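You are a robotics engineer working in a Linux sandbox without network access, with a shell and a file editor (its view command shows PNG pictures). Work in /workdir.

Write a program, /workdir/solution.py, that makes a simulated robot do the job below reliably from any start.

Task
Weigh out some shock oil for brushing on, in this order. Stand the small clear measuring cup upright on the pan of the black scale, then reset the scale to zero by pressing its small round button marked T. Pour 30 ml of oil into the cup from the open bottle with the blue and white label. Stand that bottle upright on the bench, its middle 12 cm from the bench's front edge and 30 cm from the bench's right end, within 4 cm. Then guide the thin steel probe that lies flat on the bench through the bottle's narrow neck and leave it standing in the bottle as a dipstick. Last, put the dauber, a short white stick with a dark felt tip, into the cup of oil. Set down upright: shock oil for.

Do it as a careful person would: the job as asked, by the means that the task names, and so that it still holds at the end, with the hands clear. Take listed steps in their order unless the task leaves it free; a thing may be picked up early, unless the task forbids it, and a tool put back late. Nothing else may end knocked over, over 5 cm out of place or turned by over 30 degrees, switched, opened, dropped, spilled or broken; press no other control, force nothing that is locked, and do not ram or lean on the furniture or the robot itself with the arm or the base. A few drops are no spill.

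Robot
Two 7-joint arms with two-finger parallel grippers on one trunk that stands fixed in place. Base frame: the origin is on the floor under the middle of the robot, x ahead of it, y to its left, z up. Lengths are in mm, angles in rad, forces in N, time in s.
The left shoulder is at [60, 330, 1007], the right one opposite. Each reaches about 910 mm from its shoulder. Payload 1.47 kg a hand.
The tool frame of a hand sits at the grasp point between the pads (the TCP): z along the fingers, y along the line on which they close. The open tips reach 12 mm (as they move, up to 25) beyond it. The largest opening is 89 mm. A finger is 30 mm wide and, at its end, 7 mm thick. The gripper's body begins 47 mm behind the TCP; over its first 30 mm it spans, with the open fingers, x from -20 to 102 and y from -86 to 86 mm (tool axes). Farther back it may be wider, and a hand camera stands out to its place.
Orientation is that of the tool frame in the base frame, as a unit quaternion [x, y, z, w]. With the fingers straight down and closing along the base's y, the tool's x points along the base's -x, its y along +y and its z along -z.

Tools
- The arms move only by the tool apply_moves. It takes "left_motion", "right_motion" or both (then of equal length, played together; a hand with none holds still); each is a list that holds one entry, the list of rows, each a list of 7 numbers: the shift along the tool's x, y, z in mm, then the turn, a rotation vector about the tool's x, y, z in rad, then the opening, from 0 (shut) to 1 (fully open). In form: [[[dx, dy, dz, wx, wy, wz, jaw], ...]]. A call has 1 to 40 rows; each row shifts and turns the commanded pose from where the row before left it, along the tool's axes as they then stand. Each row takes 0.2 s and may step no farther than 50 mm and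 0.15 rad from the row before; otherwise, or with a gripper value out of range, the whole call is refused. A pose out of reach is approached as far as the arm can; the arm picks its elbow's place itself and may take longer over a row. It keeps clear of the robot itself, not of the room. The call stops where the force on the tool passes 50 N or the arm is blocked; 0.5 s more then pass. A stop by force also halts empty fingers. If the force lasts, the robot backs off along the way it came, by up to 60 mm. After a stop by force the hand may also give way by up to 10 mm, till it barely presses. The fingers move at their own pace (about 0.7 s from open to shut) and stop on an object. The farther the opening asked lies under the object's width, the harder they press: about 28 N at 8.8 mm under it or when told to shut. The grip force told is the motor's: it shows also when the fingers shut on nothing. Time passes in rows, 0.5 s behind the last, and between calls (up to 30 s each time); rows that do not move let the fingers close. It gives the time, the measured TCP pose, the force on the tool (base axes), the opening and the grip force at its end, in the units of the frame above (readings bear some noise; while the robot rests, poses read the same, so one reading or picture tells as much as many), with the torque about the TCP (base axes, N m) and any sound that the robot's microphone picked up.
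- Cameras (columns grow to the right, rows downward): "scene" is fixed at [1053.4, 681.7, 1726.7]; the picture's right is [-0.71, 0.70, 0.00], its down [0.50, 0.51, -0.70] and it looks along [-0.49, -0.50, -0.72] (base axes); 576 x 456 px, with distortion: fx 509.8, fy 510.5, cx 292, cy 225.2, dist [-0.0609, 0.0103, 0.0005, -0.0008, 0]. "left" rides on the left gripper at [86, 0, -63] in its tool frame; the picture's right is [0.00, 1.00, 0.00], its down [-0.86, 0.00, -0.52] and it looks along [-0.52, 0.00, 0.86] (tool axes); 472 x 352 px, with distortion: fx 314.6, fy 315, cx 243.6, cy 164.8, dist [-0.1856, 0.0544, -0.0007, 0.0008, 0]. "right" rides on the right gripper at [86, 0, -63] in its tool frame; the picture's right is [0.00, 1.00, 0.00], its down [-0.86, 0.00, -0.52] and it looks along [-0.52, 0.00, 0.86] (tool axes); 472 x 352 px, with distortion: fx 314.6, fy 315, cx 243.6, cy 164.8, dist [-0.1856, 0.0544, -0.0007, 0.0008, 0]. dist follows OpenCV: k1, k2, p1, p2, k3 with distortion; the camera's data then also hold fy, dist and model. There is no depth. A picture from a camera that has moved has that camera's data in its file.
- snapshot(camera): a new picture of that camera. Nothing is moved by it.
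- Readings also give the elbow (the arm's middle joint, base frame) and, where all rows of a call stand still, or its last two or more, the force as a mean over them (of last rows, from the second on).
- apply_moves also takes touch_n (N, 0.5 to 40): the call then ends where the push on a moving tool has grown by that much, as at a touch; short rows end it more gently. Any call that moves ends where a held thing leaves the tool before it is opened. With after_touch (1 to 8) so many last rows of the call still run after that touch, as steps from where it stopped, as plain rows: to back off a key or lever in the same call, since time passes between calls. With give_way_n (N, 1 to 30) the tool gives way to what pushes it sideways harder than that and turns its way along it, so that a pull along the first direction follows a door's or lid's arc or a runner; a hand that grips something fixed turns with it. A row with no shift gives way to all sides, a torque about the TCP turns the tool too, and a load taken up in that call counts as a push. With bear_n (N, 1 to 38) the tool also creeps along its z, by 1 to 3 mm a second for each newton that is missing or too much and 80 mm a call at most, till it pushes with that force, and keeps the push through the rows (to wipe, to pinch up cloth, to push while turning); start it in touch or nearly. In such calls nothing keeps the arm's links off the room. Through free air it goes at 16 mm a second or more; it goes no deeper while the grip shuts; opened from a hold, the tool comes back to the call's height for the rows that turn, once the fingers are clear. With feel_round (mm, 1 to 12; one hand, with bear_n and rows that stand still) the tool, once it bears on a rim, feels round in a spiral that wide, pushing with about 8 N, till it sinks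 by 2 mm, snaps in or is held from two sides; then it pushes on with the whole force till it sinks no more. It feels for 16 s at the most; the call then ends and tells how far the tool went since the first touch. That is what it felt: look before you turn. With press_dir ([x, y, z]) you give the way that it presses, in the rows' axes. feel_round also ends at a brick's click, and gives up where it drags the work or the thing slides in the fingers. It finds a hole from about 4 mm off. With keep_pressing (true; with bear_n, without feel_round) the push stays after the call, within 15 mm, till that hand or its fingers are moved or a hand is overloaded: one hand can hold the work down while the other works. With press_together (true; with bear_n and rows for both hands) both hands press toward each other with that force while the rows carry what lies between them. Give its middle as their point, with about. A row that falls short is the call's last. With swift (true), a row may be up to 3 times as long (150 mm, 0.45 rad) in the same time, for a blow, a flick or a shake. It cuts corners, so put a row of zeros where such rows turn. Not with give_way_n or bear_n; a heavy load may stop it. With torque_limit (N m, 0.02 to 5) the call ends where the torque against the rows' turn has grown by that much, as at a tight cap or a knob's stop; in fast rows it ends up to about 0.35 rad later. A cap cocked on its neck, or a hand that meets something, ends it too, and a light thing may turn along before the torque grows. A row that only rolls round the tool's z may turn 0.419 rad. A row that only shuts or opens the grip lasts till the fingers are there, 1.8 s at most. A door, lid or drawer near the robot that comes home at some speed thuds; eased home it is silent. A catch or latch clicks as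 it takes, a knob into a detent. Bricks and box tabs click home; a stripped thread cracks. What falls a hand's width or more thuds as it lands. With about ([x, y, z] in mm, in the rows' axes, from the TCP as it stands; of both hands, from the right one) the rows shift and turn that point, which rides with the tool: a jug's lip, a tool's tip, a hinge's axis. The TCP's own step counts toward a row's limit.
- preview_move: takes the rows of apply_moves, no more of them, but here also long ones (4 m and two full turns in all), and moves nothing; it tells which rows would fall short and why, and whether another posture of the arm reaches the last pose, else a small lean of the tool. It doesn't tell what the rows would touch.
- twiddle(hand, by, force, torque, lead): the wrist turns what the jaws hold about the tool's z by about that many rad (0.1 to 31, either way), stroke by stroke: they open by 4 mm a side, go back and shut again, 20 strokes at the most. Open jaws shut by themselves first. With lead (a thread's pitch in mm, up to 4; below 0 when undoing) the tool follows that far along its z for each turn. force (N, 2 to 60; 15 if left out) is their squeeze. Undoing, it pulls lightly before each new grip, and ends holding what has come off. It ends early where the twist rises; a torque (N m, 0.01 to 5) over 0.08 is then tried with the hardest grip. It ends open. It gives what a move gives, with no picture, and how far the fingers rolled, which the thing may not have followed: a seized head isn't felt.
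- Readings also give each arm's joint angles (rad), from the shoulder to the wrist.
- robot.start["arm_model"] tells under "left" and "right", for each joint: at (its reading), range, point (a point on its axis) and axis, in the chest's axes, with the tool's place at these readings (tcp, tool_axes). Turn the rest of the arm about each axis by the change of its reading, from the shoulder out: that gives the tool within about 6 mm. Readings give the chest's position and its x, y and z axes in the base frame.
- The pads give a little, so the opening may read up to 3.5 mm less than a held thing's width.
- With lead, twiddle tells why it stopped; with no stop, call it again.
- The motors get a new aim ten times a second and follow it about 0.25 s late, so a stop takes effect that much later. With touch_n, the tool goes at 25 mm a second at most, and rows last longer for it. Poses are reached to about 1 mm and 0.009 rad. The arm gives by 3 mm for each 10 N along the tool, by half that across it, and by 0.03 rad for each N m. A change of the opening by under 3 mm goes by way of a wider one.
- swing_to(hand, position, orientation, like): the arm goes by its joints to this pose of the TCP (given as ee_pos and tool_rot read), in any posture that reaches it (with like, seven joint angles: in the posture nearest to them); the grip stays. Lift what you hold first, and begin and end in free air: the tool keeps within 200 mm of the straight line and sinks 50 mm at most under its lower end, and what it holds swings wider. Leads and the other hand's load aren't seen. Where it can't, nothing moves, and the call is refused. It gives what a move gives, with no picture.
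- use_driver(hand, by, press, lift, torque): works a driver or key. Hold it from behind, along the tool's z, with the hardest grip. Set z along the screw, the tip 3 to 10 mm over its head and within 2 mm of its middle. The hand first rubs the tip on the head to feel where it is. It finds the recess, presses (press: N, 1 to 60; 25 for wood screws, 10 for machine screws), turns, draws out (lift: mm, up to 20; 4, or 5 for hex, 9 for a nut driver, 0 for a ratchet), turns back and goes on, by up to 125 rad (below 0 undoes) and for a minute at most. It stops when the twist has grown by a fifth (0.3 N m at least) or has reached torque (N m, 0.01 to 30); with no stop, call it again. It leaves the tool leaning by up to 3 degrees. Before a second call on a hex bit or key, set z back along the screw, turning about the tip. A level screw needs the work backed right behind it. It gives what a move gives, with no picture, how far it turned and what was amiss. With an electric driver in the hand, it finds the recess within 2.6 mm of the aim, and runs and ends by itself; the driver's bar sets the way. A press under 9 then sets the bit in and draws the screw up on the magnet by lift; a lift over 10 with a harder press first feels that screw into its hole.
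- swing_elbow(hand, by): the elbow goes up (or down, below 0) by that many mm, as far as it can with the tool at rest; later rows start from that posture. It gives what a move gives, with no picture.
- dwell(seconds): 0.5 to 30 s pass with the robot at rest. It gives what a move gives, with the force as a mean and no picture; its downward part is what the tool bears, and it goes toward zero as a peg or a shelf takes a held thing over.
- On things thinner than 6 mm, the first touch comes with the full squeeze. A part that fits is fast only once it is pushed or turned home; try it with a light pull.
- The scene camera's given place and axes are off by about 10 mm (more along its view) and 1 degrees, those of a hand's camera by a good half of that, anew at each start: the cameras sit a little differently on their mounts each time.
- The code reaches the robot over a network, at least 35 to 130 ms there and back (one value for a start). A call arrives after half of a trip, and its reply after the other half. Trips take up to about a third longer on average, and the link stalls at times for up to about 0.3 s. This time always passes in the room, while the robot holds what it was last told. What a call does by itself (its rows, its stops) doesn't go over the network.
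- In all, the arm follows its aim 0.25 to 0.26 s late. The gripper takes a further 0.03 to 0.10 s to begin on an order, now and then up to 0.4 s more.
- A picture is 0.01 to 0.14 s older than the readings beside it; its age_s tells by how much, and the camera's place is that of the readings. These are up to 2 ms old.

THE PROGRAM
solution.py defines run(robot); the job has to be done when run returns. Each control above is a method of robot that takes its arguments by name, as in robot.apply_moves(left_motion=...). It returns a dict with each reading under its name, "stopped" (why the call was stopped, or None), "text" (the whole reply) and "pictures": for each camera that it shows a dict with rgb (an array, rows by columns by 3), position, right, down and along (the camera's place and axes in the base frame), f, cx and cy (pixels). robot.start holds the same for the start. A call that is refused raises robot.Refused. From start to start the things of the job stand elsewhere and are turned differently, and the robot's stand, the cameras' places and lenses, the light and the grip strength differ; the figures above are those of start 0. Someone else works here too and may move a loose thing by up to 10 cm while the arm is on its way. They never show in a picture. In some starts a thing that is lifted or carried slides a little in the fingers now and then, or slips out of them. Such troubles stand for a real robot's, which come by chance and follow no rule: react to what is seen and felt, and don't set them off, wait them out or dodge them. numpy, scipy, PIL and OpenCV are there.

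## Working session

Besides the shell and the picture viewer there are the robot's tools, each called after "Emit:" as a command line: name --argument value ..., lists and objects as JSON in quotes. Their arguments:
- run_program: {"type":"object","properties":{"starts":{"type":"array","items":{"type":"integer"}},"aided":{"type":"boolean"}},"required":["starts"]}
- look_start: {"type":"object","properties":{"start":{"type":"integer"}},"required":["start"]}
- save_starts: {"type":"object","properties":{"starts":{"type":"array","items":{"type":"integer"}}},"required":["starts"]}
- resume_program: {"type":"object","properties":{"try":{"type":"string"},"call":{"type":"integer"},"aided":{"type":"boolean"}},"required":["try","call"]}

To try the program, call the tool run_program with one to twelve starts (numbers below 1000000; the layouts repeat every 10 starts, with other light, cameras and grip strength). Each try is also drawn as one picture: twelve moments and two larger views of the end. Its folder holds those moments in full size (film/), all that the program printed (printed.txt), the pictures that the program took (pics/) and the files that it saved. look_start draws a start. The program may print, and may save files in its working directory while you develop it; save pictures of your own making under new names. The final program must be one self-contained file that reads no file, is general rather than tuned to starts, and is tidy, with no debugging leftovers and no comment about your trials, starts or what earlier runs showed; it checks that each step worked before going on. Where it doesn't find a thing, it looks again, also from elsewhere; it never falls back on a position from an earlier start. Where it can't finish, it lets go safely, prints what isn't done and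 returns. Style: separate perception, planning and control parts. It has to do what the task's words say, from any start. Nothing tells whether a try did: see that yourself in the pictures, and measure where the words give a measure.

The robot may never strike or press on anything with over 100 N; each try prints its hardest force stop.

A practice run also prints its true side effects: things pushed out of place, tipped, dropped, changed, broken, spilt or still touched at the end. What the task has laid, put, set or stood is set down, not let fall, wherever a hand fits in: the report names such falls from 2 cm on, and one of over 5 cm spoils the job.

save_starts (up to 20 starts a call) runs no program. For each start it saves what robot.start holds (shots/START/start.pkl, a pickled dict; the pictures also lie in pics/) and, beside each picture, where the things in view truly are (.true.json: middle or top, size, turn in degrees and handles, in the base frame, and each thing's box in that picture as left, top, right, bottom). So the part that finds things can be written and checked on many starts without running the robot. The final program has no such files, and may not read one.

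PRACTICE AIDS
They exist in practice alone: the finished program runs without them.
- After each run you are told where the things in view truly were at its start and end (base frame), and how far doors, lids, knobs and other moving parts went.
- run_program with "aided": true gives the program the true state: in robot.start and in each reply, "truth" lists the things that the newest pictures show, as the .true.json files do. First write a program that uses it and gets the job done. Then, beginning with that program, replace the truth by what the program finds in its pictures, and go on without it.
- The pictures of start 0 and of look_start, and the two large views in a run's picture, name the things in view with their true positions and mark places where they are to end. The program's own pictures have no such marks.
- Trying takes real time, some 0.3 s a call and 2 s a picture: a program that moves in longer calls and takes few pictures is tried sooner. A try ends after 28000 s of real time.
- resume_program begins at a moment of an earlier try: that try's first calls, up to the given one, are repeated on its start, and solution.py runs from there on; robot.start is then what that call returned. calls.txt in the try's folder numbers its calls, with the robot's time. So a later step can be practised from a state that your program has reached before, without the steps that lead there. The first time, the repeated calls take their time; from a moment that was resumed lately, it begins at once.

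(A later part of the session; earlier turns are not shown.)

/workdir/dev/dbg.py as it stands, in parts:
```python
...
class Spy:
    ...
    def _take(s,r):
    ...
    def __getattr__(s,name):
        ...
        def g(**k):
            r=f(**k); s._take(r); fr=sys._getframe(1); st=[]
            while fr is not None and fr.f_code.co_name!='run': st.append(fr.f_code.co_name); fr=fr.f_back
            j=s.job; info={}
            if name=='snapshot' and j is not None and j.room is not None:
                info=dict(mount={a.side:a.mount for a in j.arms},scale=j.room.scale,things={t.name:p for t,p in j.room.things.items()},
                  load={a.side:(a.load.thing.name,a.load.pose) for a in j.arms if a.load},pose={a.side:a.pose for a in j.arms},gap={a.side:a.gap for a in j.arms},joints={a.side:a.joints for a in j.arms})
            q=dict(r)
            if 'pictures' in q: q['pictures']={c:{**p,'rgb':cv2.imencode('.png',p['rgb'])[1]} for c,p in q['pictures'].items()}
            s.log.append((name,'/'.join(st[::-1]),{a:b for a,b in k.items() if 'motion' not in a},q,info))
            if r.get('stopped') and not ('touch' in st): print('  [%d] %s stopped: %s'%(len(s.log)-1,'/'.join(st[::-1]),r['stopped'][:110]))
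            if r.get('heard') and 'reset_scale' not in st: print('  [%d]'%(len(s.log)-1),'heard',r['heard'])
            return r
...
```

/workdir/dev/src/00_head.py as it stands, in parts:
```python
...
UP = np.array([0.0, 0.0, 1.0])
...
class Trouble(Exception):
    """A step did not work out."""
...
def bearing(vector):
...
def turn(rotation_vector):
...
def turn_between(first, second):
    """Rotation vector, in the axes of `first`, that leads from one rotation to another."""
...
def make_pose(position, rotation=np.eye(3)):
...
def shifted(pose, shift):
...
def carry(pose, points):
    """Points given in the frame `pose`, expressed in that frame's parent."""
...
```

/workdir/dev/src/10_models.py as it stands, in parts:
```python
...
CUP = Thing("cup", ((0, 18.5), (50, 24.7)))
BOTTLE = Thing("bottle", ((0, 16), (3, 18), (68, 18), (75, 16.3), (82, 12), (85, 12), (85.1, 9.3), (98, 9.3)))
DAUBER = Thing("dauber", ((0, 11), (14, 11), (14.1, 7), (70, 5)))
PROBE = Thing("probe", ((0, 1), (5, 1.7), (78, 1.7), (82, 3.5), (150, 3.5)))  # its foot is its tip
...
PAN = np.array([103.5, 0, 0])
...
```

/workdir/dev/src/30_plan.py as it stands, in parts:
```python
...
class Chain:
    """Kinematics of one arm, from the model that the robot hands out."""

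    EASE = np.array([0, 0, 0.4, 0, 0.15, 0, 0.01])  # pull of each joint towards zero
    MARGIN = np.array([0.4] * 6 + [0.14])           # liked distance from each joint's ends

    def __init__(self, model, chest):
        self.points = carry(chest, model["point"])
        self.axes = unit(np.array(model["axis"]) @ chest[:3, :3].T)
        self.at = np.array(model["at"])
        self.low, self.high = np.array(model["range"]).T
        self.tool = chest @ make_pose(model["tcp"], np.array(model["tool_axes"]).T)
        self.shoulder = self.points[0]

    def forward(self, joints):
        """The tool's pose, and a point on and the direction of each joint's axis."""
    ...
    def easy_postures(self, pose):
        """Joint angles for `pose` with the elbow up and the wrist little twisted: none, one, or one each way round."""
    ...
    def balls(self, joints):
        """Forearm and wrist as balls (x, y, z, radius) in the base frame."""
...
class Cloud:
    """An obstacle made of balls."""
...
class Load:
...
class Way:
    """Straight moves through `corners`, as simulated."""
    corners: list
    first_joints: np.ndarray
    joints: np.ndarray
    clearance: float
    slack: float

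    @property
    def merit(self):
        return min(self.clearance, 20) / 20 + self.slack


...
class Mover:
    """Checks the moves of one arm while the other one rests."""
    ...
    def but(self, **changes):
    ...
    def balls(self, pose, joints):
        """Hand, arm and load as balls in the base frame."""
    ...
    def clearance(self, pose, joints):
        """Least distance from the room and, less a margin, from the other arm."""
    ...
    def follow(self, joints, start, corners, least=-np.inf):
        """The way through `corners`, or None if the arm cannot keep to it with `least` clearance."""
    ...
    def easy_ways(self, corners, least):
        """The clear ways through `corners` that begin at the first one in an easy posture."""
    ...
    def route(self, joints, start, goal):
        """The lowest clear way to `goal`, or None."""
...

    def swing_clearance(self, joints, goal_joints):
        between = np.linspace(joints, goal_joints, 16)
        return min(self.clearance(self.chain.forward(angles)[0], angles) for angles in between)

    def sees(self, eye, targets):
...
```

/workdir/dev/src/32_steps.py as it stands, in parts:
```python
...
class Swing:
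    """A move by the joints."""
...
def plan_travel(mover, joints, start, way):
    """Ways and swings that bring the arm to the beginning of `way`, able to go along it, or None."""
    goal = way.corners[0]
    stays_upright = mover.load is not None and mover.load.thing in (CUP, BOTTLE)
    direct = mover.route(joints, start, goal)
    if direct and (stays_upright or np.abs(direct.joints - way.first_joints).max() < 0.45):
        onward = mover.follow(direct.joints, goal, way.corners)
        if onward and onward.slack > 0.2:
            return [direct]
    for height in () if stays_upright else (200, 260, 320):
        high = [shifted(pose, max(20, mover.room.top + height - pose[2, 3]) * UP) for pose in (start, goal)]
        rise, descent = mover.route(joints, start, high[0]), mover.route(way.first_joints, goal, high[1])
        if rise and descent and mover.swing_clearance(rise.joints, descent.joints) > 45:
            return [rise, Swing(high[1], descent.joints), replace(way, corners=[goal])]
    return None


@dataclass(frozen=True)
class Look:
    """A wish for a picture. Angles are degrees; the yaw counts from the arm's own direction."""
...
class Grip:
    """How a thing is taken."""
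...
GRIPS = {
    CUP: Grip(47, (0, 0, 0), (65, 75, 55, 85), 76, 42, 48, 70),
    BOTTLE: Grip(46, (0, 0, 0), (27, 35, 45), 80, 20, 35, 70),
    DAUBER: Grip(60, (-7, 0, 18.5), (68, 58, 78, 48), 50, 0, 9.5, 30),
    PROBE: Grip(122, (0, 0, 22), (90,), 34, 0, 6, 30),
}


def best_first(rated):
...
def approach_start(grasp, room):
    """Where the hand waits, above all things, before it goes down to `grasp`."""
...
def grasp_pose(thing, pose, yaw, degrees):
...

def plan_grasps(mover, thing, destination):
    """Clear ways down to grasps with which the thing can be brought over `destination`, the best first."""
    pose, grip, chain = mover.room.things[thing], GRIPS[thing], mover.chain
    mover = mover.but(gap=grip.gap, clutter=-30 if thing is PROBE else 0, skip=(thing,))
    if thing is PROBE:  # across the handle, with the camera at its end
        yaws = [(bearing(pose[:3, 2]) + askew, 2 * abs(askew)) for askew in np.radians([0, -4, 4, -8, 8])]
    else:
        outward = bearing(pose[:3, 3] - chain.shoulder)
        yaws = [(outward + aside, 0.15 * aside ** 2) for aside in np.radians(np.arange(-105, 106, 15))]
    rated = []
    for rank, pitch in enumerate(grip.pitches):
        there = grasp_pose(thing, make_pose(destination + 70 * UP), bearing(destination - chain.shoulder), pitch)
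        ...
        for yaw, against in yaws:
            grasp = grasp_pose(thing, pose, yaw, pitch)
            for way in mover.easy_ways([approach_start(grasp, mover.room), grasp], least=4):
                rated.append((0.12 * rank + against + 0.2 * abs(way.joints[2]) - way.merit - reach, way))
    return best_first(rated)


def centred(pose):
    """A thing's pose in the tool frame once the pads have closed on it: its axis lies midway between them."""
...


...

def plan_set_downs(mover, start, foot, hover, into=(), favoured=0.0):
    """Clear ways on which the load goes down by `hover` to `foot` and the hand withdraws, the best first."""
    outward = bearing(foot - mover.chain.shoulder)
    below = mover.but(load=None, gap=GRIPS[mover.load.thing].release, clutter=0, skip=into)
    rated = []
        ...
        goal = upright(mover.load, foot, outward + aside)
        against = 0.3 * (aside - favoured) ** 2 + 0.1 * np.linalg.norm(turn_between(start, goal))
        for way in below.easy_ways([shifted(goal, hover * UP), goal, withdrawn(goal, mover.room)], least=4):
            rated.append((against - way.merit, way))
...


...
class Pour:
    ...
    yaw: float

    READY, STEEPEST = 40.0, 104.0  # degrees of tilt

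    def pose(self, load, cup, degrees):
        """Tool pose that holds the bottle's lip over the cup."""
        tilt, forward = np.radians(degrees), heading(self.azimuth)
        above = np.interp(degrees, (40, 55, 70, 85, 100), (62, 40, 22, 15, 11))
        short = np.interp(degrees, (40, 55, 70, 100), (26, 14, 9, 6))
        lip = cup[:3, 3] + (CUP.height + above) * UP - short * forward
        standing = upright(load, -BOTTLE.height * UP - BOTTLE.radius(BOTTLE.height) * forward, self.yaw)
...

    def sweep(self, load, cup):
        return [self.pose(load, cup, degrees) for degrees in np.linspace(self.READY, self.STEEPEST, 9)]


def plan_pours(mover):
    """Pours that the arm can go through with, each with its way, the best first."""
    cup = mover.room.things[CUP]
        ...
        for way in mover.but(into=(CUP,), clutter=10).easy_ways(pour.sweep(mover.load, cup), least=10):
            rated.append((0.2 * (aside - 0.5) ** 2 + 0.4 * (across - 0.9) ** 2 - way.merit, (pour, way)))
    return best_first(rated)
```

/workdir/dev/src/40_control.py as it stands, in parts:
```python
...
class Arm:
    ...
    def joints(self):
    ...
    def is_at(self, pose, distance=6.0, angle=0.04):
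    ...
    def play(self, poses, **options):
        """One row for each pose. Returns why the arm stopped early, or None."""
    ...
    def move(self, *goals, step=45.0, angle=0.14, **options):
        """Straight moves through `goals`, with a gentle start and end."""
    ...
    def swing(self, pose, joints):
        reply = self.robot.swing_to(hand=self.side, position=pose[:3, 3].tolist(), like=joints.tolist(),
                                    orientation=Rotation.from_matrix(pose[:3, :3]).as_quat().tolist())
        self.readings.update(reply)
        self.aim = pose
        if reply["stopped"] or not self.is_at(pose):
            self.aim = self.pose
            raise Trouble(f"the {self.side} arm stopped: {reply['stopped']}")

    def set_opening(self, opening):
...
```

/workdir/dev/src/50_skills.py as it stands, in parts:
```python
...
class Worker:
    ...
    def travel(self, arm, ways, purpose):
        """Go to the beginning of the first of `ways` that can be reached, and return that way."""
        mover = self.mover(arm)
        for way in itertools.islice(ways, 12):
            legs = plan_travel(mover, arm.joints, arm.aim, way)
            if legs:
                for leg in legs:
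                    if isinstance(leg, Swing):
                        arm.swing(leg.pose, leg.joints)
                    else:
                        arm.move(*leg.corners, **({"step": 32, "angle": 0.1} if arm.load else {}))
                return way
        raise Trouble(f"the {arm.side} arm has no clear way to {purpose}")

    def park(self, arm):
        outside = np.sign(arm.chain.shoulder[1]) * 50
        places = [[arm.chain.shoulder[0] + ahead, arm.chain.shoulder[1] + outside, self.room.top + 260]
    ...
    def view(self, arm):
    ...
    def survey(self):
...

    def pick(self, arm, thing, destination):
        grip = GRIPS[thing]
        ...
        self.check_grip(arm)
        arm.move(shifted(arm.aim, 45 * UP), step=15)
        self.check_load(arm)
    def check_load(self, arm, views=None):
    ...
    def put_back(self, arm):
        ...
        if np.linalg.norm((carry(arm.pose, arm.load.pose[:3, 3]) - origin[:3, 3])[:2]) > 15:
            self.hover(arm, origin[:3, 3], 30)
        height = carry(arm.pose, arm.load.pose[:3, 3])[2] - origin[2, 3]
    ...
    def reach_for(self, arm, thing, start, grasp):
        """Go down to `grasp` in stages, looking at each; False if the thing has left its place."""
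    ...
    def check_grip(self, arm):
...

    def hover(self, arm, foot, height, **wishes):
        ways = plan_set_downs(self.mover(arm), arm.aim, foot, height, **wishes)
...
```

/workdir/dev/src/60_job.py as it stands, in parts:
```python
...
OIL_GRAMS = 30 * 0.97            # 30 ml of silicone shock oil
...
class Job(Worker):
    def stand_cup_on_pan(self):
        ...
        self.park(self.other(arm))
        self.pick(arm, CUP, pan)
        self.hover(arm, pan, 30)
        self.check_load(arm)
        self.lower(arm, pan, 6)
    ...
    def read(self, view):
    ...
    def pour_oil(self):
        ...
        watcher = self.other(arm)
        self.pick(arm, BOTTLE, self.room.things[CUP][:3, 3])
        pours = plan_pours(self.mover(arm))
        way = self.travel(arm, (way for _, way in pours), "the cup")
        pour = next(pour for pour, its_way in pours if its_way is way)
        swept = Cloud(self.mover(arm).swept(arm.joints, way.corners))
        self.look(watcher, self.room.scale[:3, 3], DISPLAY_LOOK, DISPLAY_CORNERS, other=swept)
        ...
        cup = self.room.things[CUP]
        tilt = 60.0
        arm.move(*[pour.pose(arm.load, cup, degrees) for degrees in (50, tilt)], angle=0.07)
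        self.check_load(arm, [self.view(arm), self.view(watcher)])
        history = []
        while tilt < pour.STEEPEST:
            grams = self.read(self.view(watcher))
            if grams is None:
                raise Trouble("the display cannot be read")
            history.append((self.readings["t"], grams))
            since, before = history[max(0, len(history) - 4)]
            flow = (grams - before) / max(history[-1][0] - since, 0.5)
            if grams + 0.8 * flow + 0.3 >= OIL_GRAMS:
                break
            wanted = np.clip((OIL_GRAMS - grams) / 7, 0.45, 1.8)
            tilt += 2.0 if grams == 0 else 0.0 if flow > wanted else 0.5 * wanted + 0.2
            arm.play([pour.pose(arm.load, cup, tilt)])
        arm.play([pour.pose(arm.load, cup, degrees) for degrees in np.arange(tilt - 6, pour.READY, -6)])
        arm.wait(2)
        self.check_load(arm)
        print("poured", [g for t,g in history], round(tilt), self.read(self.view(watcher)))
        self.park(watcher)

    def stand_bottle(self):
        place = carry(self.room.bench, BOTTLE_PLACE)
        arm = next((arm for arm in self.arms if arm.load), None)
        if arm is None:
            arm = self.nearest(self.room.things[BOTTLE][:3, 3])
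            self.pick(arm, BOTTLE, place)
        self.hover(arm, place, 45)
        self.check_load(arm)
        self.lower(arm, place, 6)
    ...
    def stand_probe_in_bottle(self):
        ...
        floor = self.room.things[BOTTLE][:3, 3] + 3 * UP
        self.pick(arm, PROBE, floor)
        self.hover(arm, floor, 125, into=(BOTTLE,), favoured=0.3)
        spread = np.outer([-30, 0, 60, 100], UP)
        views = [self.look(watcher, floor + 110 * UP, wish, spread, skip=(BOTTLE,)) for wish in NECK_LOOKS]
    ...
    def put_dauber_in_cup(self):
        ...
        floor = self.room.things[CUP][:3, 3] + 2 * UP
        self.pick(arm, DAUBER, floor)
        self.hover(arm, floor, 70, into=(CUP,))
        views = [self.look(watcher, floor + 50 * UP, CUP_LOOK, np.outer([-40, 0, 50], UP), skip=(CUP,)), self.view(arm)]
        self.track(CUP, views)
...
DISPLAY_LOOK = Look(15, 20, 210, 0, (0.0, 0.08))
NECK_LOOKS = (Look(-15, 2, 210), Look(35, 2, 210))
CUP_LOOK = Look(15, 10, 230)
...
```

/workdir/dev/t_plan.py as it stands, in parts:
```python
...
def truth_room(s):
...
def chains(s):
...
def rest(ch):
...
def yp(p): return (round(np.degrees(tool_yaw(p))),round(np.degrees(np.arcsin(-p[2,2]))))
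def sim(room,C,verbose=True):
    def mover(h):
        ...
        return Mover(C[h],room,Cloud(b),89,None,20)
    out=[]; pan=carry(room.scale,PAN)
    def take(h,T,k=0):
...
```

View /workdir/tmp/m.png

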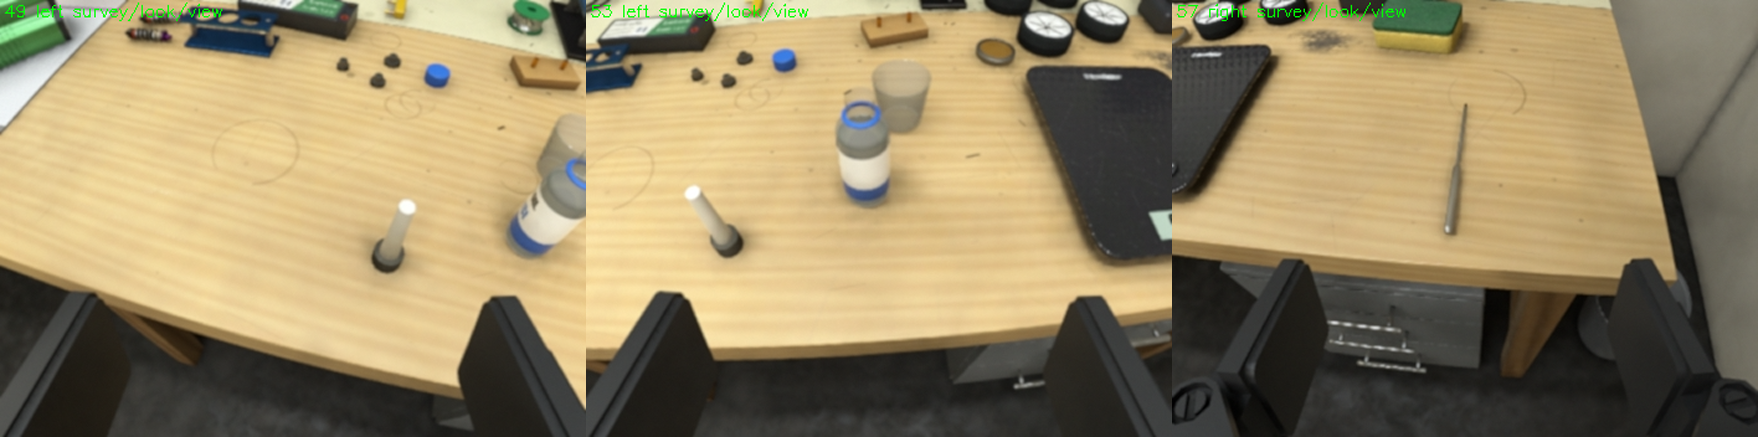

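```bash
cd /workdir/dev; python - <<'E'
import re
def sub(f,a,b):
    s=open(f).read(); assert s.count(a)==1,(f,a,s.count(a)); open(f,'w').write(s.replace(a,b))
sub('src/30_plan.py','''    def swing_clearance(self, joints, goal_joints):
        between = np.linspace(joints, goal_joints, 16)
        return min(self.clearance(self.chain.forward(angles)[0], angles) for angles in between)
''','''    def can_swing(self, joints, goal_joints):
        """True if the move by the joints stays clear of everything and within what the robot allows."""
        between = np.linspace(joints, goal_joints, 16)
        poses = [self.chain.forward(angles)[0] for angles in between]
        path = np.array(poses)[:, :3, 3]
        bulge = cKDTree(np.linspace(path[0], path[-1], 50)).query(path)[0].max()
        return (goal_joints[5] > Chain.SWING_WRIST and bulge < 180 and path[:, 2].min() > path[[0, -1], 2].min() - 40
                and min(map(self.clearance, poses, between)) > 45)
''')
sub('src/30_plan.py','''    MARGIN = np.array([0.4] * 6 + [0.14])           # liked distance from each joint's ends
''','''    MARGIN = np.array([0.4] * 6 + [0.14])           # liked distance from each joint's ends
    SWING_WRIST = -0.9                              # a swing does not end with the wrist bent farther up
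''')
sub('src/32_steps.py','''    for height in () if stays_upright else (200, 260, 320):
        high = [shifted(pose, max(20, mover.room.top + height - pose[2, 3]) * UP) for pose in (start, goal)]
        rise, descent = mover.route(joints, start, high[0]), mover.route(way.first_joints, goal, high[1])
        if rise and descent and mover.swing_clearance(rise.joints, descent.joints) > 45:
            return [rise, Swing(high[1], descent.joints), replace(way, corners=[goal])]
    return None
''','''    for height in () if stays_upright else (200, 260, 320):
        high = [shifted(pose, max(20, mover.room.top + height - pose[2, 3]) * UP) for pose in (start, goal)]
        rise = mover.route(joints, start, high[0])
        for dip in (0, 0.35, 0.7) if rise else ():
            above = high[1] @ make_pose(np.zeros(3), turn([0, -dip, 0]))
            descent = mover.follow(way.first_joints, goal, [above], min(20, mover.clearance(goal, None) - 1.5))
            if descent and mover.can_swing(rise.joints, descent.joints):
                return [rise, Swing(above, descent.joints), replace(way, corners=[goal])]
    return None
''')
sub('src/32_steps.py','''    READY, STEEPEST = 40.0, 104.0  # degrees of tilt
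''','''    STEEPEST = 104.0  # degrees of tilt
''')
sub('src/32_steps.py','''        above = np.interp(degrees, (40, 55, 70, 85, 100), (62, 40, 22, 15, 11))
        short = np.interp(degrees, (40, 55, 70, 100), (26, 14, 9, 6))
''','''        above = np.interp(degrees, (0, 20, 40, 55, 70, 85, 100), (92, 80, 62, 40, 22, 15, 11))
        short = np.interp(degrees, (0, 20, 40, 55, 70, 100), (58, 42, 26, 14, 9, 6))
''')
sub('src/32_steps.py','''    def sweep(self, load, cup):
        return [self.pose(load, cup, degrees) for degrees in np.linspace(self.READY, self.STEEPEST, 9)]
''','''    def sweep(self, load, cup, first=0.0, last=STEEPEST, step=8.0):
        count = int(np.ceil(abs(last - first) / step)) + 1
        return [self.pose(load, cup, degrees) for degrees in np.linspace(first, last, count)]
''')
sub('src/40_control.py','''        reply = self.robot.swing_to(hand=self.side, position=pose[:3, 3].tolist(), like=joints.tolist(),
                                    orientation=Rotation.from_matrix(pose[:3, :3]).as_quat().tolist())
        self.readings.update(reply)
        self.aim = pose
        if reply["stopped"] or not self.is_at(pose):
            self.aim = self.pose
            raise Trouble(f"the {self.side} arm stopped: {reply['stopped']}")
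''','''        """Move by the joints; False if the robot declines, or takes another posture."""
        try:
            reply = self.robot.swing_to(hand=self.side, position=pose[:3, 3].tolist(), like=joints.tolist(),
                                        orientation=Rotation.from_matrix(pose[:3, :3]).as_quat().tolist())
        except self.robot.Refused:
            return False
        self.readings.update(reply)
        self.aim = pose if self.is_at(pose) else self.pose
        if reply["stopped"]:
            raise Trouble(f"the {self.side} arm stopped: {reply['stopped']}")
        return self.is_at(pose) and np.abs(self.joints - joints).max() < 0.6
''')
sub('src/50_skills.py','''        mover = self.mover(arm)
        for way in itertools.islice(ways, 12):
            legs = plan_travel(mover, arm.joints, arm.aim, way)
            if legs:
                for leg in legs:
                    if isinstance(leg, Swing):
                        arm.swing(leg.pose, leg.joints)
                    else:
                        arm.move(*leg.corners, **({"step": 32, "angle": 0.1} if arm.load else {}))
                return way
        raise Trouble(f"the {arm.side} arm has no clear way to {purpose}")
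''','''        for way in itertools.islice(ways, 12):
            legs = plan_travel(self.mover(arm), arm.joints, arm.aim, way)
            if legs and all(self.take_leg(arm, leg) for leg in legs):
                return way
        raise Trouble(f"the {arm.side} arm has no clear way to {purpose}")

    @staticmethod
    def take_leg(arm, leg):
        if isinstance(leg, Swing):
            return arm.swing(leg.pose, leg.joints)
        arm.move(*leg.corners, **({"step": 32, "angle": 0.1} if arm.load else {}))
        return True
''')
s=open('src/60_job.py').read()
a=s.index("        tilt = 60.0\n"); b=s.index("        self.park(watcher)\n")
s=s[:a]+'''        tilt = 60.0
        self.view(watcher)
        arm.move(*pour.sweep(arm.load, cup, 0, tilt)[1:])
        self.check_load(arm, [self.view(arm), self.view(watcher)])
        history = []
        while tilt < pour.STEEPEST:
            grams = self.read(self.view(watcher))
            if grams is None:
                raise Trouble("the display cannot be read")
            history.append(grams)
            if grams + 1.2 >= OIL_GRAMS:
                break
            tilt += 2.0 if grams == 0 and tilt < 72 else 1.0 if grams < 15 else 0.6
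            arm.play([pour.pose(arm.load, cup, tilt)])
            if len(history) % 6 == 0:
                self.view(arm)
        arm.move(*pour.sweep(arm.load, cup, tilt, 0, 6)[1:])
        self.check_load(arm)
        print("poured", history, round(tilt), self.read(self.view(watcher)))
'''+s[b:]
s=s.replace("Look(-15, 2, 210), Look(35, 2, 210)","Look(-15, 12, 210), Look(35, 12, 210)")
open('src/60_job.py','w').write(s)
sub('dbg.py',"            r=f(**k); s._take(r)","""            try: r=f(**k)
            except s.Refused as e: print('  [%d] refused'%len(s.log),name,str(e)[:90]); raise
            s._take(r)""")
E
sed -i 's/m,j,p=take(.left.,BOTTLE)/m,j,p=take("left",BOTTLE)/' t_plan.py; python t_plan.py
```

```text
0 cup: n56 (-39, 65) c24 s1.00  -> (-30, 65) k0 l1 s1.00 | bottle: n45 (-25, 27) c26 s1.00  pour -40,-85 k4 s1.00 c12 -> (-44, 27) k0 l1 s1.00 | probe: n1 (172, 90) c31 s0.47 [ 0.1   0.1  -0.08  2.18  0.01  0.87 -2.99] -> (89, 0) k0 l1 s1.00 | dauber: n60 (9, 68) c53 s1.00  -> (-15, 68) k0 l1 s1.00 | 24.1
1 cup: n27 (9, 75) c18 s1.00  -> (-9, 75) k0 l1 s1.00 | bottle: n33 (12, 27) c26 s1.00  pour -34,-79 k4 s1.00 c12 -> (-39, 27) k0 l1 s1.00 | probe: n10 (172, 90) c31 s1.00 [ 0.11  0.26  0.01  1.96 -0.    0.93 -2.89] -> (92, 0) k0 l1 s1.00 | dauber: n60 (8, 68) c53 s1.00  -> (-9, 68) k0 l1 s1.00 | 20.9
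2 cup: n58 (-14, 65) c25 s1.00  -> (-28, 65) k0 l1 s1.00 | bottle: n27 (-11, 27) c26 s1.00  pour -68,-98 k0 s1.00 c13 -> (-42, 27) k0 l1 s1.00 | probe: n10 (172, 90) c31 s0.70 [-0.2   0.26  0.24  1.97 -0.07  0.92 -2.93] -> (87, 0) k0 l1 s1.00 | dauber: n50 (1, 68) c53 s1.00  -> (-13, 68) k0 l1 s1.00 | 22.5
3 cup: n33 (-39, 65) c19 s1.00  -> (-30, 65) k0 l1 s1.00 | bottle: n24 (67, 27) c26 s1.00  FAIL pour 24.8
4 cup: n51 (-11, 65) c25 s1.00  -> (-24, 65) k0 l1 s1.00 | bottle: n39 (-6, 27) c26 s1.00  pour -34,-79 k4 s1.00 c12 -> (-39, 27) k0 l1 s1.00 | probe: n10 (172, 90) c31 s1.00 [ 0.11  0.26  0.01  1.96 -0.    0.93 -2.89] -> (92, 0) k0 l1 s1.00 | dauber: n60 (24, 68) c53 s1.00  -> (-9, 68) k0 l1 s1.00 | 26.8
5 cup: n57 (-8, 65) c25 s1.00  -> (-9, 65) k0 l1 s1.00 | bottle: n27 (-7, 27) c26 s1.00  pour -49,-79 k0 s1.00 c13 -> (-39, 27) k0 l1 s1.00 | probe: n10 (172, 90) c31 s1.00 [ 0.11  0.26  0.01  1.96 -0.    0.92 -2.89] -> (92, 0) k0 l1 s1.00 | dauber: n56 (10, 68) c53 s1.00  -> (-9, 68) k0 l1 s1.00 | 21.2
6 cup: n56 (-15, 65) c25 s1.00  -> (-26, 65) k0 l1 s1.00 | bottle: n27 (-7, 27) c26 s1.00  pour -51,-96 k0 s1.00 c12 -> (-40, 27) k0 l1 s1.00 | probe: n10 (172, 90) c31 s0.85 [-0.17  0.41  0.22  1.75 -0.1   0.99 -2.92] -> (86, 0) k0 l3 s1.00 | dauber: n56 (10, 58) c52 s1.00  -> (-11, 58) k0 l1 s1.00 | 26.7
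7 cup: n5 (-9, 75) c13 s1.00  -> (-13, 75) k0 l1 s1.00 | bottle: n22 (-41, 27) c26 s1.00  pour -68,-98 k0 s1.00 c13 -> (-42, 27) k0 l1 s1.00 | probe: n10 (172, 90) c31 s0.70 [-0.2   0.26  0.23  1.97 -0.07  0.92 -2.93] -> (87, 0) k0 l1 s1.00 | dauber: n60 (-20, 68) c38 s1.00  -> (-28, 68) k0 l1 s1.00 | 24.3
8 cup: n54 (-43, 65) c19 s1.00  -> (-37, 65) k0 l1 s1.00 | bottle: n24 (-18, 27) c26 s1.00  pour -62,-92 k0 s1.00 c13 -> (-52, 27) k0 l1 s1.00 | probe: n10 (176, 90) c31 s0.89 [-0.04  0.42  0.16  1.73 -0.08  1.   -2.91] -> (31, 0) k0 l3 s0.73 | dauber: n60 (-9, 68) c53 s1.00  -> (-22, 68) k0 l1 s1.00 | 19.0
9 cup: n25 (-11, 75) c21 s1.00  -> (-24, 75) k0 l1 s1.00 | bottle: n39 (-6, 27) c26 s1.00  pour -34,-79 k4 s1.00 c12 -> (-39, 27) k0 l1 s1.00 | probe: n10 (172, 90) c31 s1.00 [ 0.11  0.26  0.01  1.96 -0.    0.92 -2.88] -> (92, 0) k0 l1 s1.00 | dauber: n60 (-18, 68) c38 s1.00  -> (-24, 68) k0 l1 s1.00 | 20.0
```

```bash
cd /workdir/dev; cat > t_l3.py <<'E'
exec(open('t_plan.py').read().split("if __name__")[0])
room=truth_room(3); C=chains(3); pan=carry(room.scale,PAN); room.things[CUP]=make_pose(pan)
o=C['right']; p=rest(o); j=o.easy_postures(p)[0]
m=Mover(C['left'],room,Cloud(Mover(o,room,None,89,None,20).balls(p,j)),89,None,20)
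W=plan_grasps(m,BOTTLE,pan)
print([(yp(w.corners[1]),round(w.clearance),round(w.slack,2)) for w in W])
w=W[0]; g=w.corners[-1]; P=room.things.pop(BOTTLE); load=Load(BOTTLE,np.linalg.inv(g)@P,P)
m=m.but(load=load,gap=35); up=shifted(g,45*UP); j=m.follow(w.joints,g,[up]).joints
print(j)
for pour,w in plan_pours(m)[:6]:
    r=m.route(j,up,w.corners[0])
    print(np.degrees([pour.yaw,pour.azimuth]),w.first_joints,m.clearance(w.corners[0],None),r and (r.joints,len(r.corners)))
    for rise in (0,60,150):
        level=max(up[2,3],w.corners[0][2,3]); cs=[shifted(q,(level+rise-q[2,3])*UP) for q in (up,w.corners[0])]+[w.corners[0]]
        f=m.follow(j,up,cs); print('   ',rise,f and (round(f.clearance),round(f.slack,2),f.joints))
E
python t_l3.py
```

```text
[((67, 27), 26, 1.0), ((52, 27), 17, 1.0), ((67, 35), 25, 1.0), ((-98, 27), 25, 1.0), ((82, 27), 26, 1.0), ((52, 35), 16, 1.0), ((67, 45), 24, 1.0), ((-98, 35), 23, 1.0), ((82, 35), 25, 1.0), ((22, 45), 15, 1.0), ((52, 45), 17, 1.0), ((7, 45), 14, 1.0), ((-68, 45), 17, 1.0), ((22, 35), 11, 1.0), ((-98, 45), 23, 1.0), ((82, 45), 24, 1.0), ((37, 45), 12, 1.0), ((-53, 45), 11, 1.0), ((-38, 45), 8, 1.0), ((-83, 45), 12, 1.0), ((-113, 45), 24, np.float64(0.81)), ((97, 45), 24, np.float64(0.81)), ((-68, 35), 6, 1.0), ((-83, 35), 5, 1.0)]
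[ 0.66  0.47 -0.19  1.75 -1.07  1.31  2.17]
[-54.71 -84.71] [-0.88  0.86  1.25  2.19 -0.57 -0.16 -0.46] 24.894213243067554 None
    0 None
    60 None
    150 None
[-69.71 -99.71] [-0.77  0.72  1.22  1.96  0.8   0.36 -1.79] 24.894213243067533 None
    0 None
    60 None
    150 None
[-54.71 -99.71] [-0.84  0.89  1.25  2.14 -0.48 -0.12 -0.56] 21.867406365449455 None
    0 None
    60 None
    150 None
[ -69.71 -114.71] [-0.09  0.42  0.36  1.82  1.36  0.75 -2.03] 21.86740636544945 None
    0 None
    60 None
    150 None
[-39.71 -84.71] [ 0.11  0.37  0.09  2.2  -0.8  -0.61  0.43] 21.867406365449447 None
    0 None
    60 None
    150 None
[ -84.71 -114.71] [-0.02  0.54  0.2   1.62  1.18  1.07 -2.  ] 24.894213243067632 None
    0 None
    60 None
    150 None
```

```bash
cd /workdir/dev; python - <<'E'
def sub(f,a,b):
    s=open(f).read(); assert s.count(a)==1,(f,a,s.count(a)); open(f,'w').write(s.replace(a,b))
def between(f,a,b,new):
    s=open(f).read(); i=s.index(a); j=s.index(b,i) if b else len(s); open(f,'w').write(s[:i]+new+s[j:])
between('src/32_steps.py','def plan_grasps','def centred','''def plan_grasps(mover, thing, plan_onward):
    """Clear ways down to grasps, the best first, from which the arm can go on as `plan_onward` wants."""
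    pose, grip = mover.room.things[thing], GRIPS[thing]
    reaching = mover.but(gap=grip.gap, clutter=-30 if thing is PROBE else 0, skip=(thing,))
    if thing is PROBE:  # across the handle, with the camera at its end
        yaws = [(bearing(pose[:3, 2]) + askew, 2 * abs(askew)) for askew in np.radians([0, -4, 4, -8, 8])]
    else:
        outward = bearing(pose[:3, 3] - mover.chain.shoulder)
        yaws = [(outward + aside, 0.15 * aside ** 2) for aside in np.radians(np.arange(-105, 106, 15))]
    rated = []
    for rank, pitch in enumerate(grip.pitches):
        held = centred(np.linalg.inv(grasp_pose(thing, pose, yaws[0][0], pitch)) @ pose)
        loaded = mover.but(gap=grip.width, load=Load(thing, held, pose), skip=(thing,))
        onward = plan_onward(loaded)[:6]
        for yaw, against in yaws if onward else ():
            grasp = grasp_pose(thing, pose, yaw, pitch)
            for way in reaching.easy_ways([approach_start(grasp, mover.room), grasp], least=4):
                cost = 0.12 * rank + against + 0.2 * abs(way.joints[2]) - way.merit - onward[0].slack
                rated.append((cost, (way, loaded, onward)))
    for way, loaded, onward in best_first(rated):
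        lifted = shifted(way.corners[-1], LIFT * UP)
        lift = loaded.follow(way.joints, way.corners[-1], [lifted])
        if lift and any(plan_travel(loaded, lift.joints, lifted, each) for each in onward):
            yield way


''')
sub('src/32_steps.py','''    PROBE: Grip(122, (0, 0, 22), (90,), 34, 0, 6, 30),
}
''','''    PROBE: Grip(122, (0, 0, 22), (90,), 34, 0, 6, 30),
}
LIFT = 45.0  # how far a thing is raised before it is carried off
''')
sub('src/32_steps.py','def plan_set_downs(mover, start, foot, hover, into=(), favoured=0.0):','def plan_set_downs(mover, foot, hover, into=()):')
sub('src/32_steps.py','''        against = 0.3 * (aside - favoured) ** 2 + 0.1 * np.linalg.norm(turn_between(start, goal))
''','')
sub('src/32_steps.py','''least=4):
            rated.append((against - way.merit, way))''','''least=4):
            rated.append((0.3 * aside ** 2 - way.merit, way))''')
sub('src/32_steps.py','''gap=GRIPS[mover.load.thing].release, clutter=0, skip=into)''','''gap=GRIPS[mover.load.thing].release, clutter=0, skip=mover.skip + into)''')
sub('src/32_steps.py','''- way.merit, (pour, way)))''','''- way.merit, replace(way, pour=pour)))''')
sub('src/32_steps.py','''    """Pours that the arm can go through with, each with its way, the best first."""''','''    """Clear ways through a whole pour, the best first."""''')
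sub('src/30_plan.py','''    slack: float

''','''    slack: float
    pour: "Pour" = None  # if the way is that of a pour

''')
between('src/50_skills.py','    def pick(','        if thing is PROBE:\n            if not arm.touch','''    def pick(self, arm, thing, plan_onward):
        grip = GRIPS[thing]
        for _ in range(4):
            arm.opening = grip.gap
            way = self.travel(arm, plan_grasps(self.mover(arm), thing, plan_onward), f"the {thing.name}")
            if self.reach_for(arm, thing, *way.corners):
                break
            print("moved", thing.name)
            arm.move(way.corners[0])
            self.survey()
        else:
            raise Trouble(f"the {thing.name} was not where it was seen")
''')
sub('src/50_skills.py','shifted(arm.aim, 45 * UP)','shifted(arm.aim, LIFT * UP)')
between('src/50_skills.py','    def hover(',None,'''    def bring(self, arm, plan):
        """Carry the load to the beginning of the best way that `plan` gives."""
        way = self.travel(arm, plan(self.mover(arm)), f"the place for the {arm.load.thing.name}")
        self.check_grip(arm)
        return way
''')
sub('src/50_skills.py','self.hover(arm, origin[:3, 3], 30)','self.bring(arm, functools.partial(plan_set_downs, foot=origin[:3, 3], hover=30))')
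f='src/60_job.py'
sub(f,'''        self.pick(arm, CUP, pan)
        self.hover(arm, pan, 30)
''','''        plan = functools.partial(plan_set_downs, foot=pan, hover=30)
        self.pick(arm, CUP, plan)
        self.bring(arm, plan)
''')
sub(f,'''        self.pick(arm, BOTTLE, self.room.things[CUP][:3, 3])
        pours = plan_pours(self.mover(arm))
        way = self.travel(arm, (way for _, way in pours), "the cup")
        pour = next(pour for pour, its_way in pours if its_way is way)
''','''        self.pick(arm, BOTTLE, plan_pours)
        way = self.bring(arm, plan_pours)
        pour = way.pour
''')
sub(f,'''        arm = next((arm''','''        plan = functools.partial(plan_set_downs, foot=place, hover=45)
        arm = next((arm''')
sub(f,'''            self.pick(arm, BOTTLE, place)
        self.hover(arm, place, 45)
''','''            self.pick(arm, BOTTLE, plan)
        self.bring(arm, plan)
''')
sub(f,'''        self.pick(arm, PROBE, floor)
        self.hover(arm, floor, 125, into=(BOTTLE,), favoured=0.3)
''','''        plan = functools.partial(plan_set_downs, foot=floor, hover=125, into=(BOTTLE,))
        self.pick(arm, PROBE, plan)
        self.bring(arm, plan)
''')
sub(f,'''        self.pick(arm, DAUBER, floor)
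        self.hover(arm, floor, 70, into=(CUP,))
''','''        plan = functools.partial(plan_set_downs, foot=floor, hover=70, into=(CUP,))
        self.pick(arm, DAUBER, plan)
        self.bring(arm, plan)
''')
between('t_plan.py','    out=[]; pan','if __name__','''    out=[]; pan=carry(room.scale,PAN); P_=functools.partial
    def take(h,T,plan):
        m=mover(h); w=next(plan_grasps(m,T,plan),None)
        if not w: raise Trouble('grasp '+T.name)
        g=w.corners[-1]; P=room.things.pop(T); load=Load(T,centred(np.linalg.inv(g)@P),P)
        out.append(f'{T.name}: {yp(g)} c{w.clearance:.0f} s{w.slack:.2f}')
        m=m.but(load=load,gap=GRIPS[T].width); up=shifted(g,45*UP); j=m.follow(w.joints,g,[up]).joints
        return m,j,up,plan
    def put(m,j,p,plan):
        for k,w in enumerate(plan(m)):
            legs=plan_travel(m,j,p,w)
            if legs: break
        else: raise Trouble('put '+m.load.thing.name)
        if w.pour: out.append(f'pour {np.degrees(w.pour.yaw):.0f},{np.degrees(w.pour.azimuth):.0f} k{k} s{w.slack:.2f} c{w.clearance:.0f}'); return legs[-1]
        out.append(f'-> {yp(w.corners[1])} k{k} l{len(legs)} s{w.slack:.2f} |'); room.things[m.load.thing]=make_pose(plan.keywords['foot'])
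    try:
        put(*take('left',CUP,P_(plan_set_downs,foot=pan,hover=30)))
        m,j,p,plan=take('left',BOTTLE,plan_pours); w=put(m,j,p,plan)
        goal=room.corner+[120,300,0]
        put(m,w.joints,w.corners[-1],P_(plan_set_downs,foot=goal,hover=45))
        put(*take('right',PROBE,P_(plan_set_downs,foot=goal+3*UP,hover=125,into=(BOTTLE,))))
        put(*take('left',DAUBER,P_(plan_set_downs,foot=pan+2*UP,hover=70,into=(CUP,))))
    except Trouble as e: out.append('FAIL '+str(e))
    return ' '.join(out)
''')
E
python t_plan.py
```

```text
0 cup: (-39, 65) c24 s1.00 -> (-30, 65) k0 l1 s1.00 | bottle: (-25, 27) c26 s1.00 pour -40,-85 k4 s1.00 c12 -> (-44, 27) k0 l1 s1.00 | probe: (172, 90) c31 s0.47 -> (-61, 0) k0 l3 s1.00 | dauber: (9, 68) c53 s1.00 -> (-30, 68) k0 l1 s1.00 | 49.0
1 cup: (9, 75) c18 s1.00 -> (-24, 75) k0 l1 s1.00 | bottle: (12, 27) c26 s1.00 pour -34,-79 k4 s1.00 c12 -> (-39, 27) k0 l1 s1.00 | probe: (172, 90) c31 s1.00 -> (-58, 0) k0 l3 s1.00 | dauber: (8, 68) c53 s1.00 -> (-24, 68) k0 l1 s1.00 | 46.2
2 cup: (-14, 65) c25 s1.00 -> (-28, 65) k0 l1 s1.00 | bottle: (-11, 27) c26 s1.00 pour -68,-98 k0 s1.00 c13 -> (-42, 27) k0 l1 s1.00 | probe: (172, 90) c31 s0.70 -> (-63, 0) k0 l3 s1.00 | dauber: (1, 68) c53 s1.00 -> (-28, 68) k0 l1 s1.00 | 33.6
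3 cup: (-39, 65) c19 s1.00 -> (-30, 65) k0 l1 s1.00 | bottle: (-98, 27) c25 s1.00 pour -55,-85 k0 s1.00 c13 -> (-44, 27) k0 l1 s1.00 | probe: (172, 90) c31 s0.48 -> (-61, 0) k0 l3 s1.00 | dauber: (-6, 68) c53 s1.00 -> (-30, 68) k0 l1 s1.00 | 50.3
4 cup: (-11, 65) c25 s1.00 -> (-24, 65) k0 l1 s1.00 | bottle: (-6, 27) c26 s1.00 pour -34,-79 k4 s1.00 c12 -> (-39, 27) k0 l1 s1.00 | probe: (172, 90) c31 s1.00 -> (-58, 0) k0 l3 s1.00 | dauber: (24, 68) c53 s1.00 -> (-24, 68) k0 l1 s1.00 | 39.9
5 cup: (-8, 65) c25 s1.00 -> (-24, 65) k0 l1 s1.00 | bottle: (-7, 27) c26 s1.00 pour -49,-79 k0 s1.00 c13 -> (-39, 27) k0 l1 s1.00 | probe: (172, 90) c31 s1.00 -> (-58, 0) k0 l3 s1.00 | dauber: (10, 68) c53 s1.00 -> (-24, 68) k0 l1 s1.00 | 46.9
6 cup: (-15, 65) c25 s1.00 -> (-26, 65) k0 l1 s1.00 | bottle: (-7, 27) c26 s1.00 pour -51,-96 k0 s1.00 c12 -> (-40, 27) k0 l1 s1.00 | probe: (172, 90) c31 s0.85 -> (26, 0) k0 l3 s0.67 | dauber: (10, 58) c52 s1.00 -> (-26, 58) k0 l1 s1.00 | 31.4
7 cup: (-9, 75) c13 s1.00 -> (-28, 75) k0 l1 s1.00 | bottle: (-41, 27) c26 s1.00 pour -68,-98 k0 s1.00 c13 -> (-42, 27) k0 l1 s1.00 | probe: (172, 90) c31 s0.70 -> (-63, 0) k0 l3 s1.00 | dauber: (-20, 68) c38 s1.00 -> (-28, 68) k0 l1 s1.00 | 31.7
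8 cup: (-43, 65) c19 s1.00 -> (-22, 65) k0 l1 s1.00 | bottle: (-18, 27) c26 s1.00 pour -62,-92 k0 s1.00 c13 -> (-37, 27) k0 l1 s1.00 | probe: (176, 90) c31 s0.89 -> (1, 0) k0 l3 s0.73 | dauber: (-9, 68) c53 s1.00 -> (-22, 68) k0 l1 s1.00 | 30.7
9 cup: (-11, 75) c21 s1.00 -> (-24, 75) k0 l1 s1.00 | bottle: (-6, 27) c26 s1.00 pour -34,-79 k4 s1.00 c12 -> (-39, 27) k0 l1 s1.00 | probe: (172, 90) c31 s1.00 -> (-58, 0) k0 l3 s1.00 | dauber: (-18, 68) c38 s1.00 -> (-24, 68) k0 l1 s1.00 | 32.2
```

```bash
cd /workdir/dev; python - <<'E'
def sub(f,a,b):
    s=open(f).read(); assert s.count(a)==1,(f,a,s.count(a)); open(f,'w').write(s.replace(a,b))
sub('src/32_steps.py','''    below = mover.but(load=None''','''    favoured = -1.3 * np.sign(mover.chain.shoulder[1]) if mover.load.thing is PROBE else 0  # from the side
    below = mover.but(load=None''')
sub('src/32_steps.py','(0.3 * aside ** 2 - way.merit, way)','(0.3 * (aside - favoured) ** 2 - way.merit, way)')
E
cat src/*.py dbg.py stub.py > ../solution.py; python -c "import ast;ast.parse(open('../solution.py').read())"
```

```text
(no output)
```

Emit:
run_program --starts '[2,6]' --aided true

```text
start 2: the program ran to its end; ended at 470 s after 297 calls; force stops 0; side effects: none; picture: runs/011_start2/film.png
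truly, at the start (base frame, mm): measuring cup middle [662.0, 175.0, 885.0], turned 145.0 degrees; kitchen scale pan top [688.0, 0.0, 878.0], turned -90.0 degrees; kitchen scale tare button middle [584.0, -55.0, 879.0], slid to -0.0 (shut 0.0, open 2.0); shock oil bottle middle [783.0, 186.0, 909.0], turned 147.0 degrees; bench front top [655.0, 100.0, 860.0], turned -90.0 degrees; steel probe middle [626.0, -320.0, 863.0], turned -90.0 degrees; shock oil top [783.0, 186.0, 864.0], turned 147.0 degrees; felt dauber middle [724.0, 343.0, 895.0], turned -67.0 degrees; kitchen scale middle [670.0, 0.0, 869.0], turned -90.0 degrees
truly, at the end (base frame, mm): measuring cup middle [687.0, 0.0, 903.0], turned 131.0 degrees; kitchen scale pan top [688.0, 0.0, 878.0], turned -90.0 degrees; kitchen scale tare button middle [584.0, -55.0, 879.0], slid to -0.0 (shut 0.0, open 2.0); shock oil bottle middle [649.0, -200.0, 909.0], turned 117.0 degrees; bench front top [655.0, 100.0, 860.0], turned -90.0 degrees; steel probe middle [648.0, -198.0, 938.0], turned 179.0 degrees; shock oil top [649.0, -200.0, 864.0], turned 117.0 degrees; felt dauber middle [687.0, -1.0, 917.0], turned -50.0 degrees
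truly, parts that move: kitchen scale tare button slides from 0 (shut) to 2 (open) mm: -0 at the start, -0 to 1.4 on the way, -0 at the end; steering wheel of the transmitter turns from 0 (shut) to 35 (open) degrees: -0 at the start, -0 to -0 on the way, -0 at the end; transmitter switch slides from 0 (shut) to 8 (open) mm: 0 at the start, 0 to 0 on the way, 0 at the end; battery hatch turns from 0 (shut) to 150 (open) degrees: -0 at the start, -0 to -0 on the way, -0 at the end; throttle trigger slides from 0 (shut) to 12 (open) mm: -0 at the start, -0 to -0 on the way, -0 at the end
poured [0, 0, 0, 0, 0, 0, 0, 0, 0, 0, 0, 2, 3, 4, 5, 7, 8, 10, 12, 14, 16, 18, 20, 21, 23, 24, 26, 27, 28] 91 29
put_dauber_in_cup the right arm has no clear way to a look 336
put_dauber_in_cup the right arm has no clear way to a look 390
t 470 calls 298

start 6: the program ran to its end; ended at 358 s after 238 calls; force stops 0; side effects: probe is still touched; picture: runs/011_start6/film.png
truly, at the start (base frame, mm): measuring cup middle [690.0, 164.0, 885.0], turned 130.0 degrees; kitchen scale pan top [738.0, 0.0, 878.0], turned -90.0 degrees; kitchen scale tare button middle [634.0, -55.0, 879.0], slid to -0.0 (shut 0.0, open 2.0); shock oil bottle middle [810.0, 238.0, 909.0], turned -121.0 degrees; bench front top [705.0, 100.0, 860.0], turned -90.0 degrees; steel probe middle [675.0, -320.0, 863.0], turned -90.0 degrees; shock oil top [810.0, 238.0, 864.0], turned -121.0 degrees; felt dauber middle [693.0, 438.0, 895.0], turned -104.0 degrees
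truly, at the end (base frame, mm): measuring cup middle [737.0, -1.0, 903.0], turned 119.0 degrees; kitchen scale pan top [738.0, 0.0, 878.0], turned -90.0 degrees; kitchen scale tare button middle [634.0, -55.0, 879.0], slid to -0.0 (shut 0.0, open 2.0); shock oil bottle middle [701.0, -201.0, 909.0], turned -147.0 degrees; bench front top [705.0, 100.0, 860.0], turned -90.0 degrees; steel probe middle [675.0, -327.0, 1118.0], turned -98.0 degrees; shock oil top [701.0, -201.0, 864.0], turned -147.0 degrees; felt dauber middle [693.0, 438.0, 895.0], turned -104.0 degrees; steering wheel of the transmitter middle [911.0, -218.0, 1016.0], turned to -0.0 degrees (shut 0.0, open 35.0); transmitter switch middle [922.0, -161.0, 1000.0], slid to 0.0 (shut 0.0, open 8.0); sponge middle [870.0, -253.0, 876.0]; throttle trigger middle [950.0, -217.0, 964.0], slid to -0.0 (shut 0.0, open 12.0); radio transmitter middle [950.0, -197.0, 976.0], turned -90.0 degrees; battery hatch middle [948.0, -227.0, 887.0], turned to -0.0 degrees (shut 0.0, open 150.0); kitchen scale middle [720.0, 0.0, 869.0], turned -90.0 degrees
truly, parts that move: kitchen scale tare button slides from 0 (shut) to 2 (open) mm: -0 at the start, -0 to 1.4 on the way, -0 at the end; steering wheel of the transmitter turns from 0 (shut) to 35 (open) degrees: -0 at the start, -0 to -0 on the way, -0 at the end; transmitter switch slides from 0 (shut) to 8 (open) mm: 0 at the start, 0 to 0 on the way, 0 at the end; battery hatch turns from 0 (shut) to 150 (open) degrees: -0 at the start, -0 to -0 on the way, -0 at the end; throttle trigger slides from 0 (shut) to 12 (open) mm: -0 at the start, -0 to -0 on the way, -0 at the end
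pour_oil the left arm has no clear way to the bottle 124
pour_oil the right arm has no clear way to a look 185
poured [0, 0, 0, 0, 0, 0, 0, 0, 0, 0, 0, 0, 2, 3, 4, 6, 8, 9, 11, 13, 15, 17, 19, 21, 22, 24, 25, 27, 28] 91 29
  [230] refused swing_to it found no way there; nothing moved
  [231] refused swing_to it found no way there; nothing moved
  [232] refused swing_to it found no way there; nothing moved
  [233] refused swing_to it found no way there; nothing moved
  [234] refused swing_to it found no way there; nothing moved
stand_probe_in_bottle the right arm has no clear way to the place for the probe 358
f"the place for the {arm.load.thing.name}")
  File "solution.py", line 998, in travel
    raise Trouble(f"the {arm.side} arm has no clear way to {purpose}")
<run_path>.Trouble: the right arm has no clear way to the place for the probe

During handling of the above exception, another exception occurred:

Traceback (most recent call last):
  File "solution.py", line 1370, in run
    try: _run(spy)
         ~~~~^^^^^
  File "solution.py", line 1330, in run
    job.recover()
    ~~~~~~~~~~~^^
  File "solution.py", line 1118, in recover
    self.put_back(arm)
    ~~~~~~~~~~~~~^^^^^
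  File "solution.py", line 1128, in put_back
    raise Trouble("probe put back")
<run_path>.Trouble: probe put back

t 358 calls 234
```

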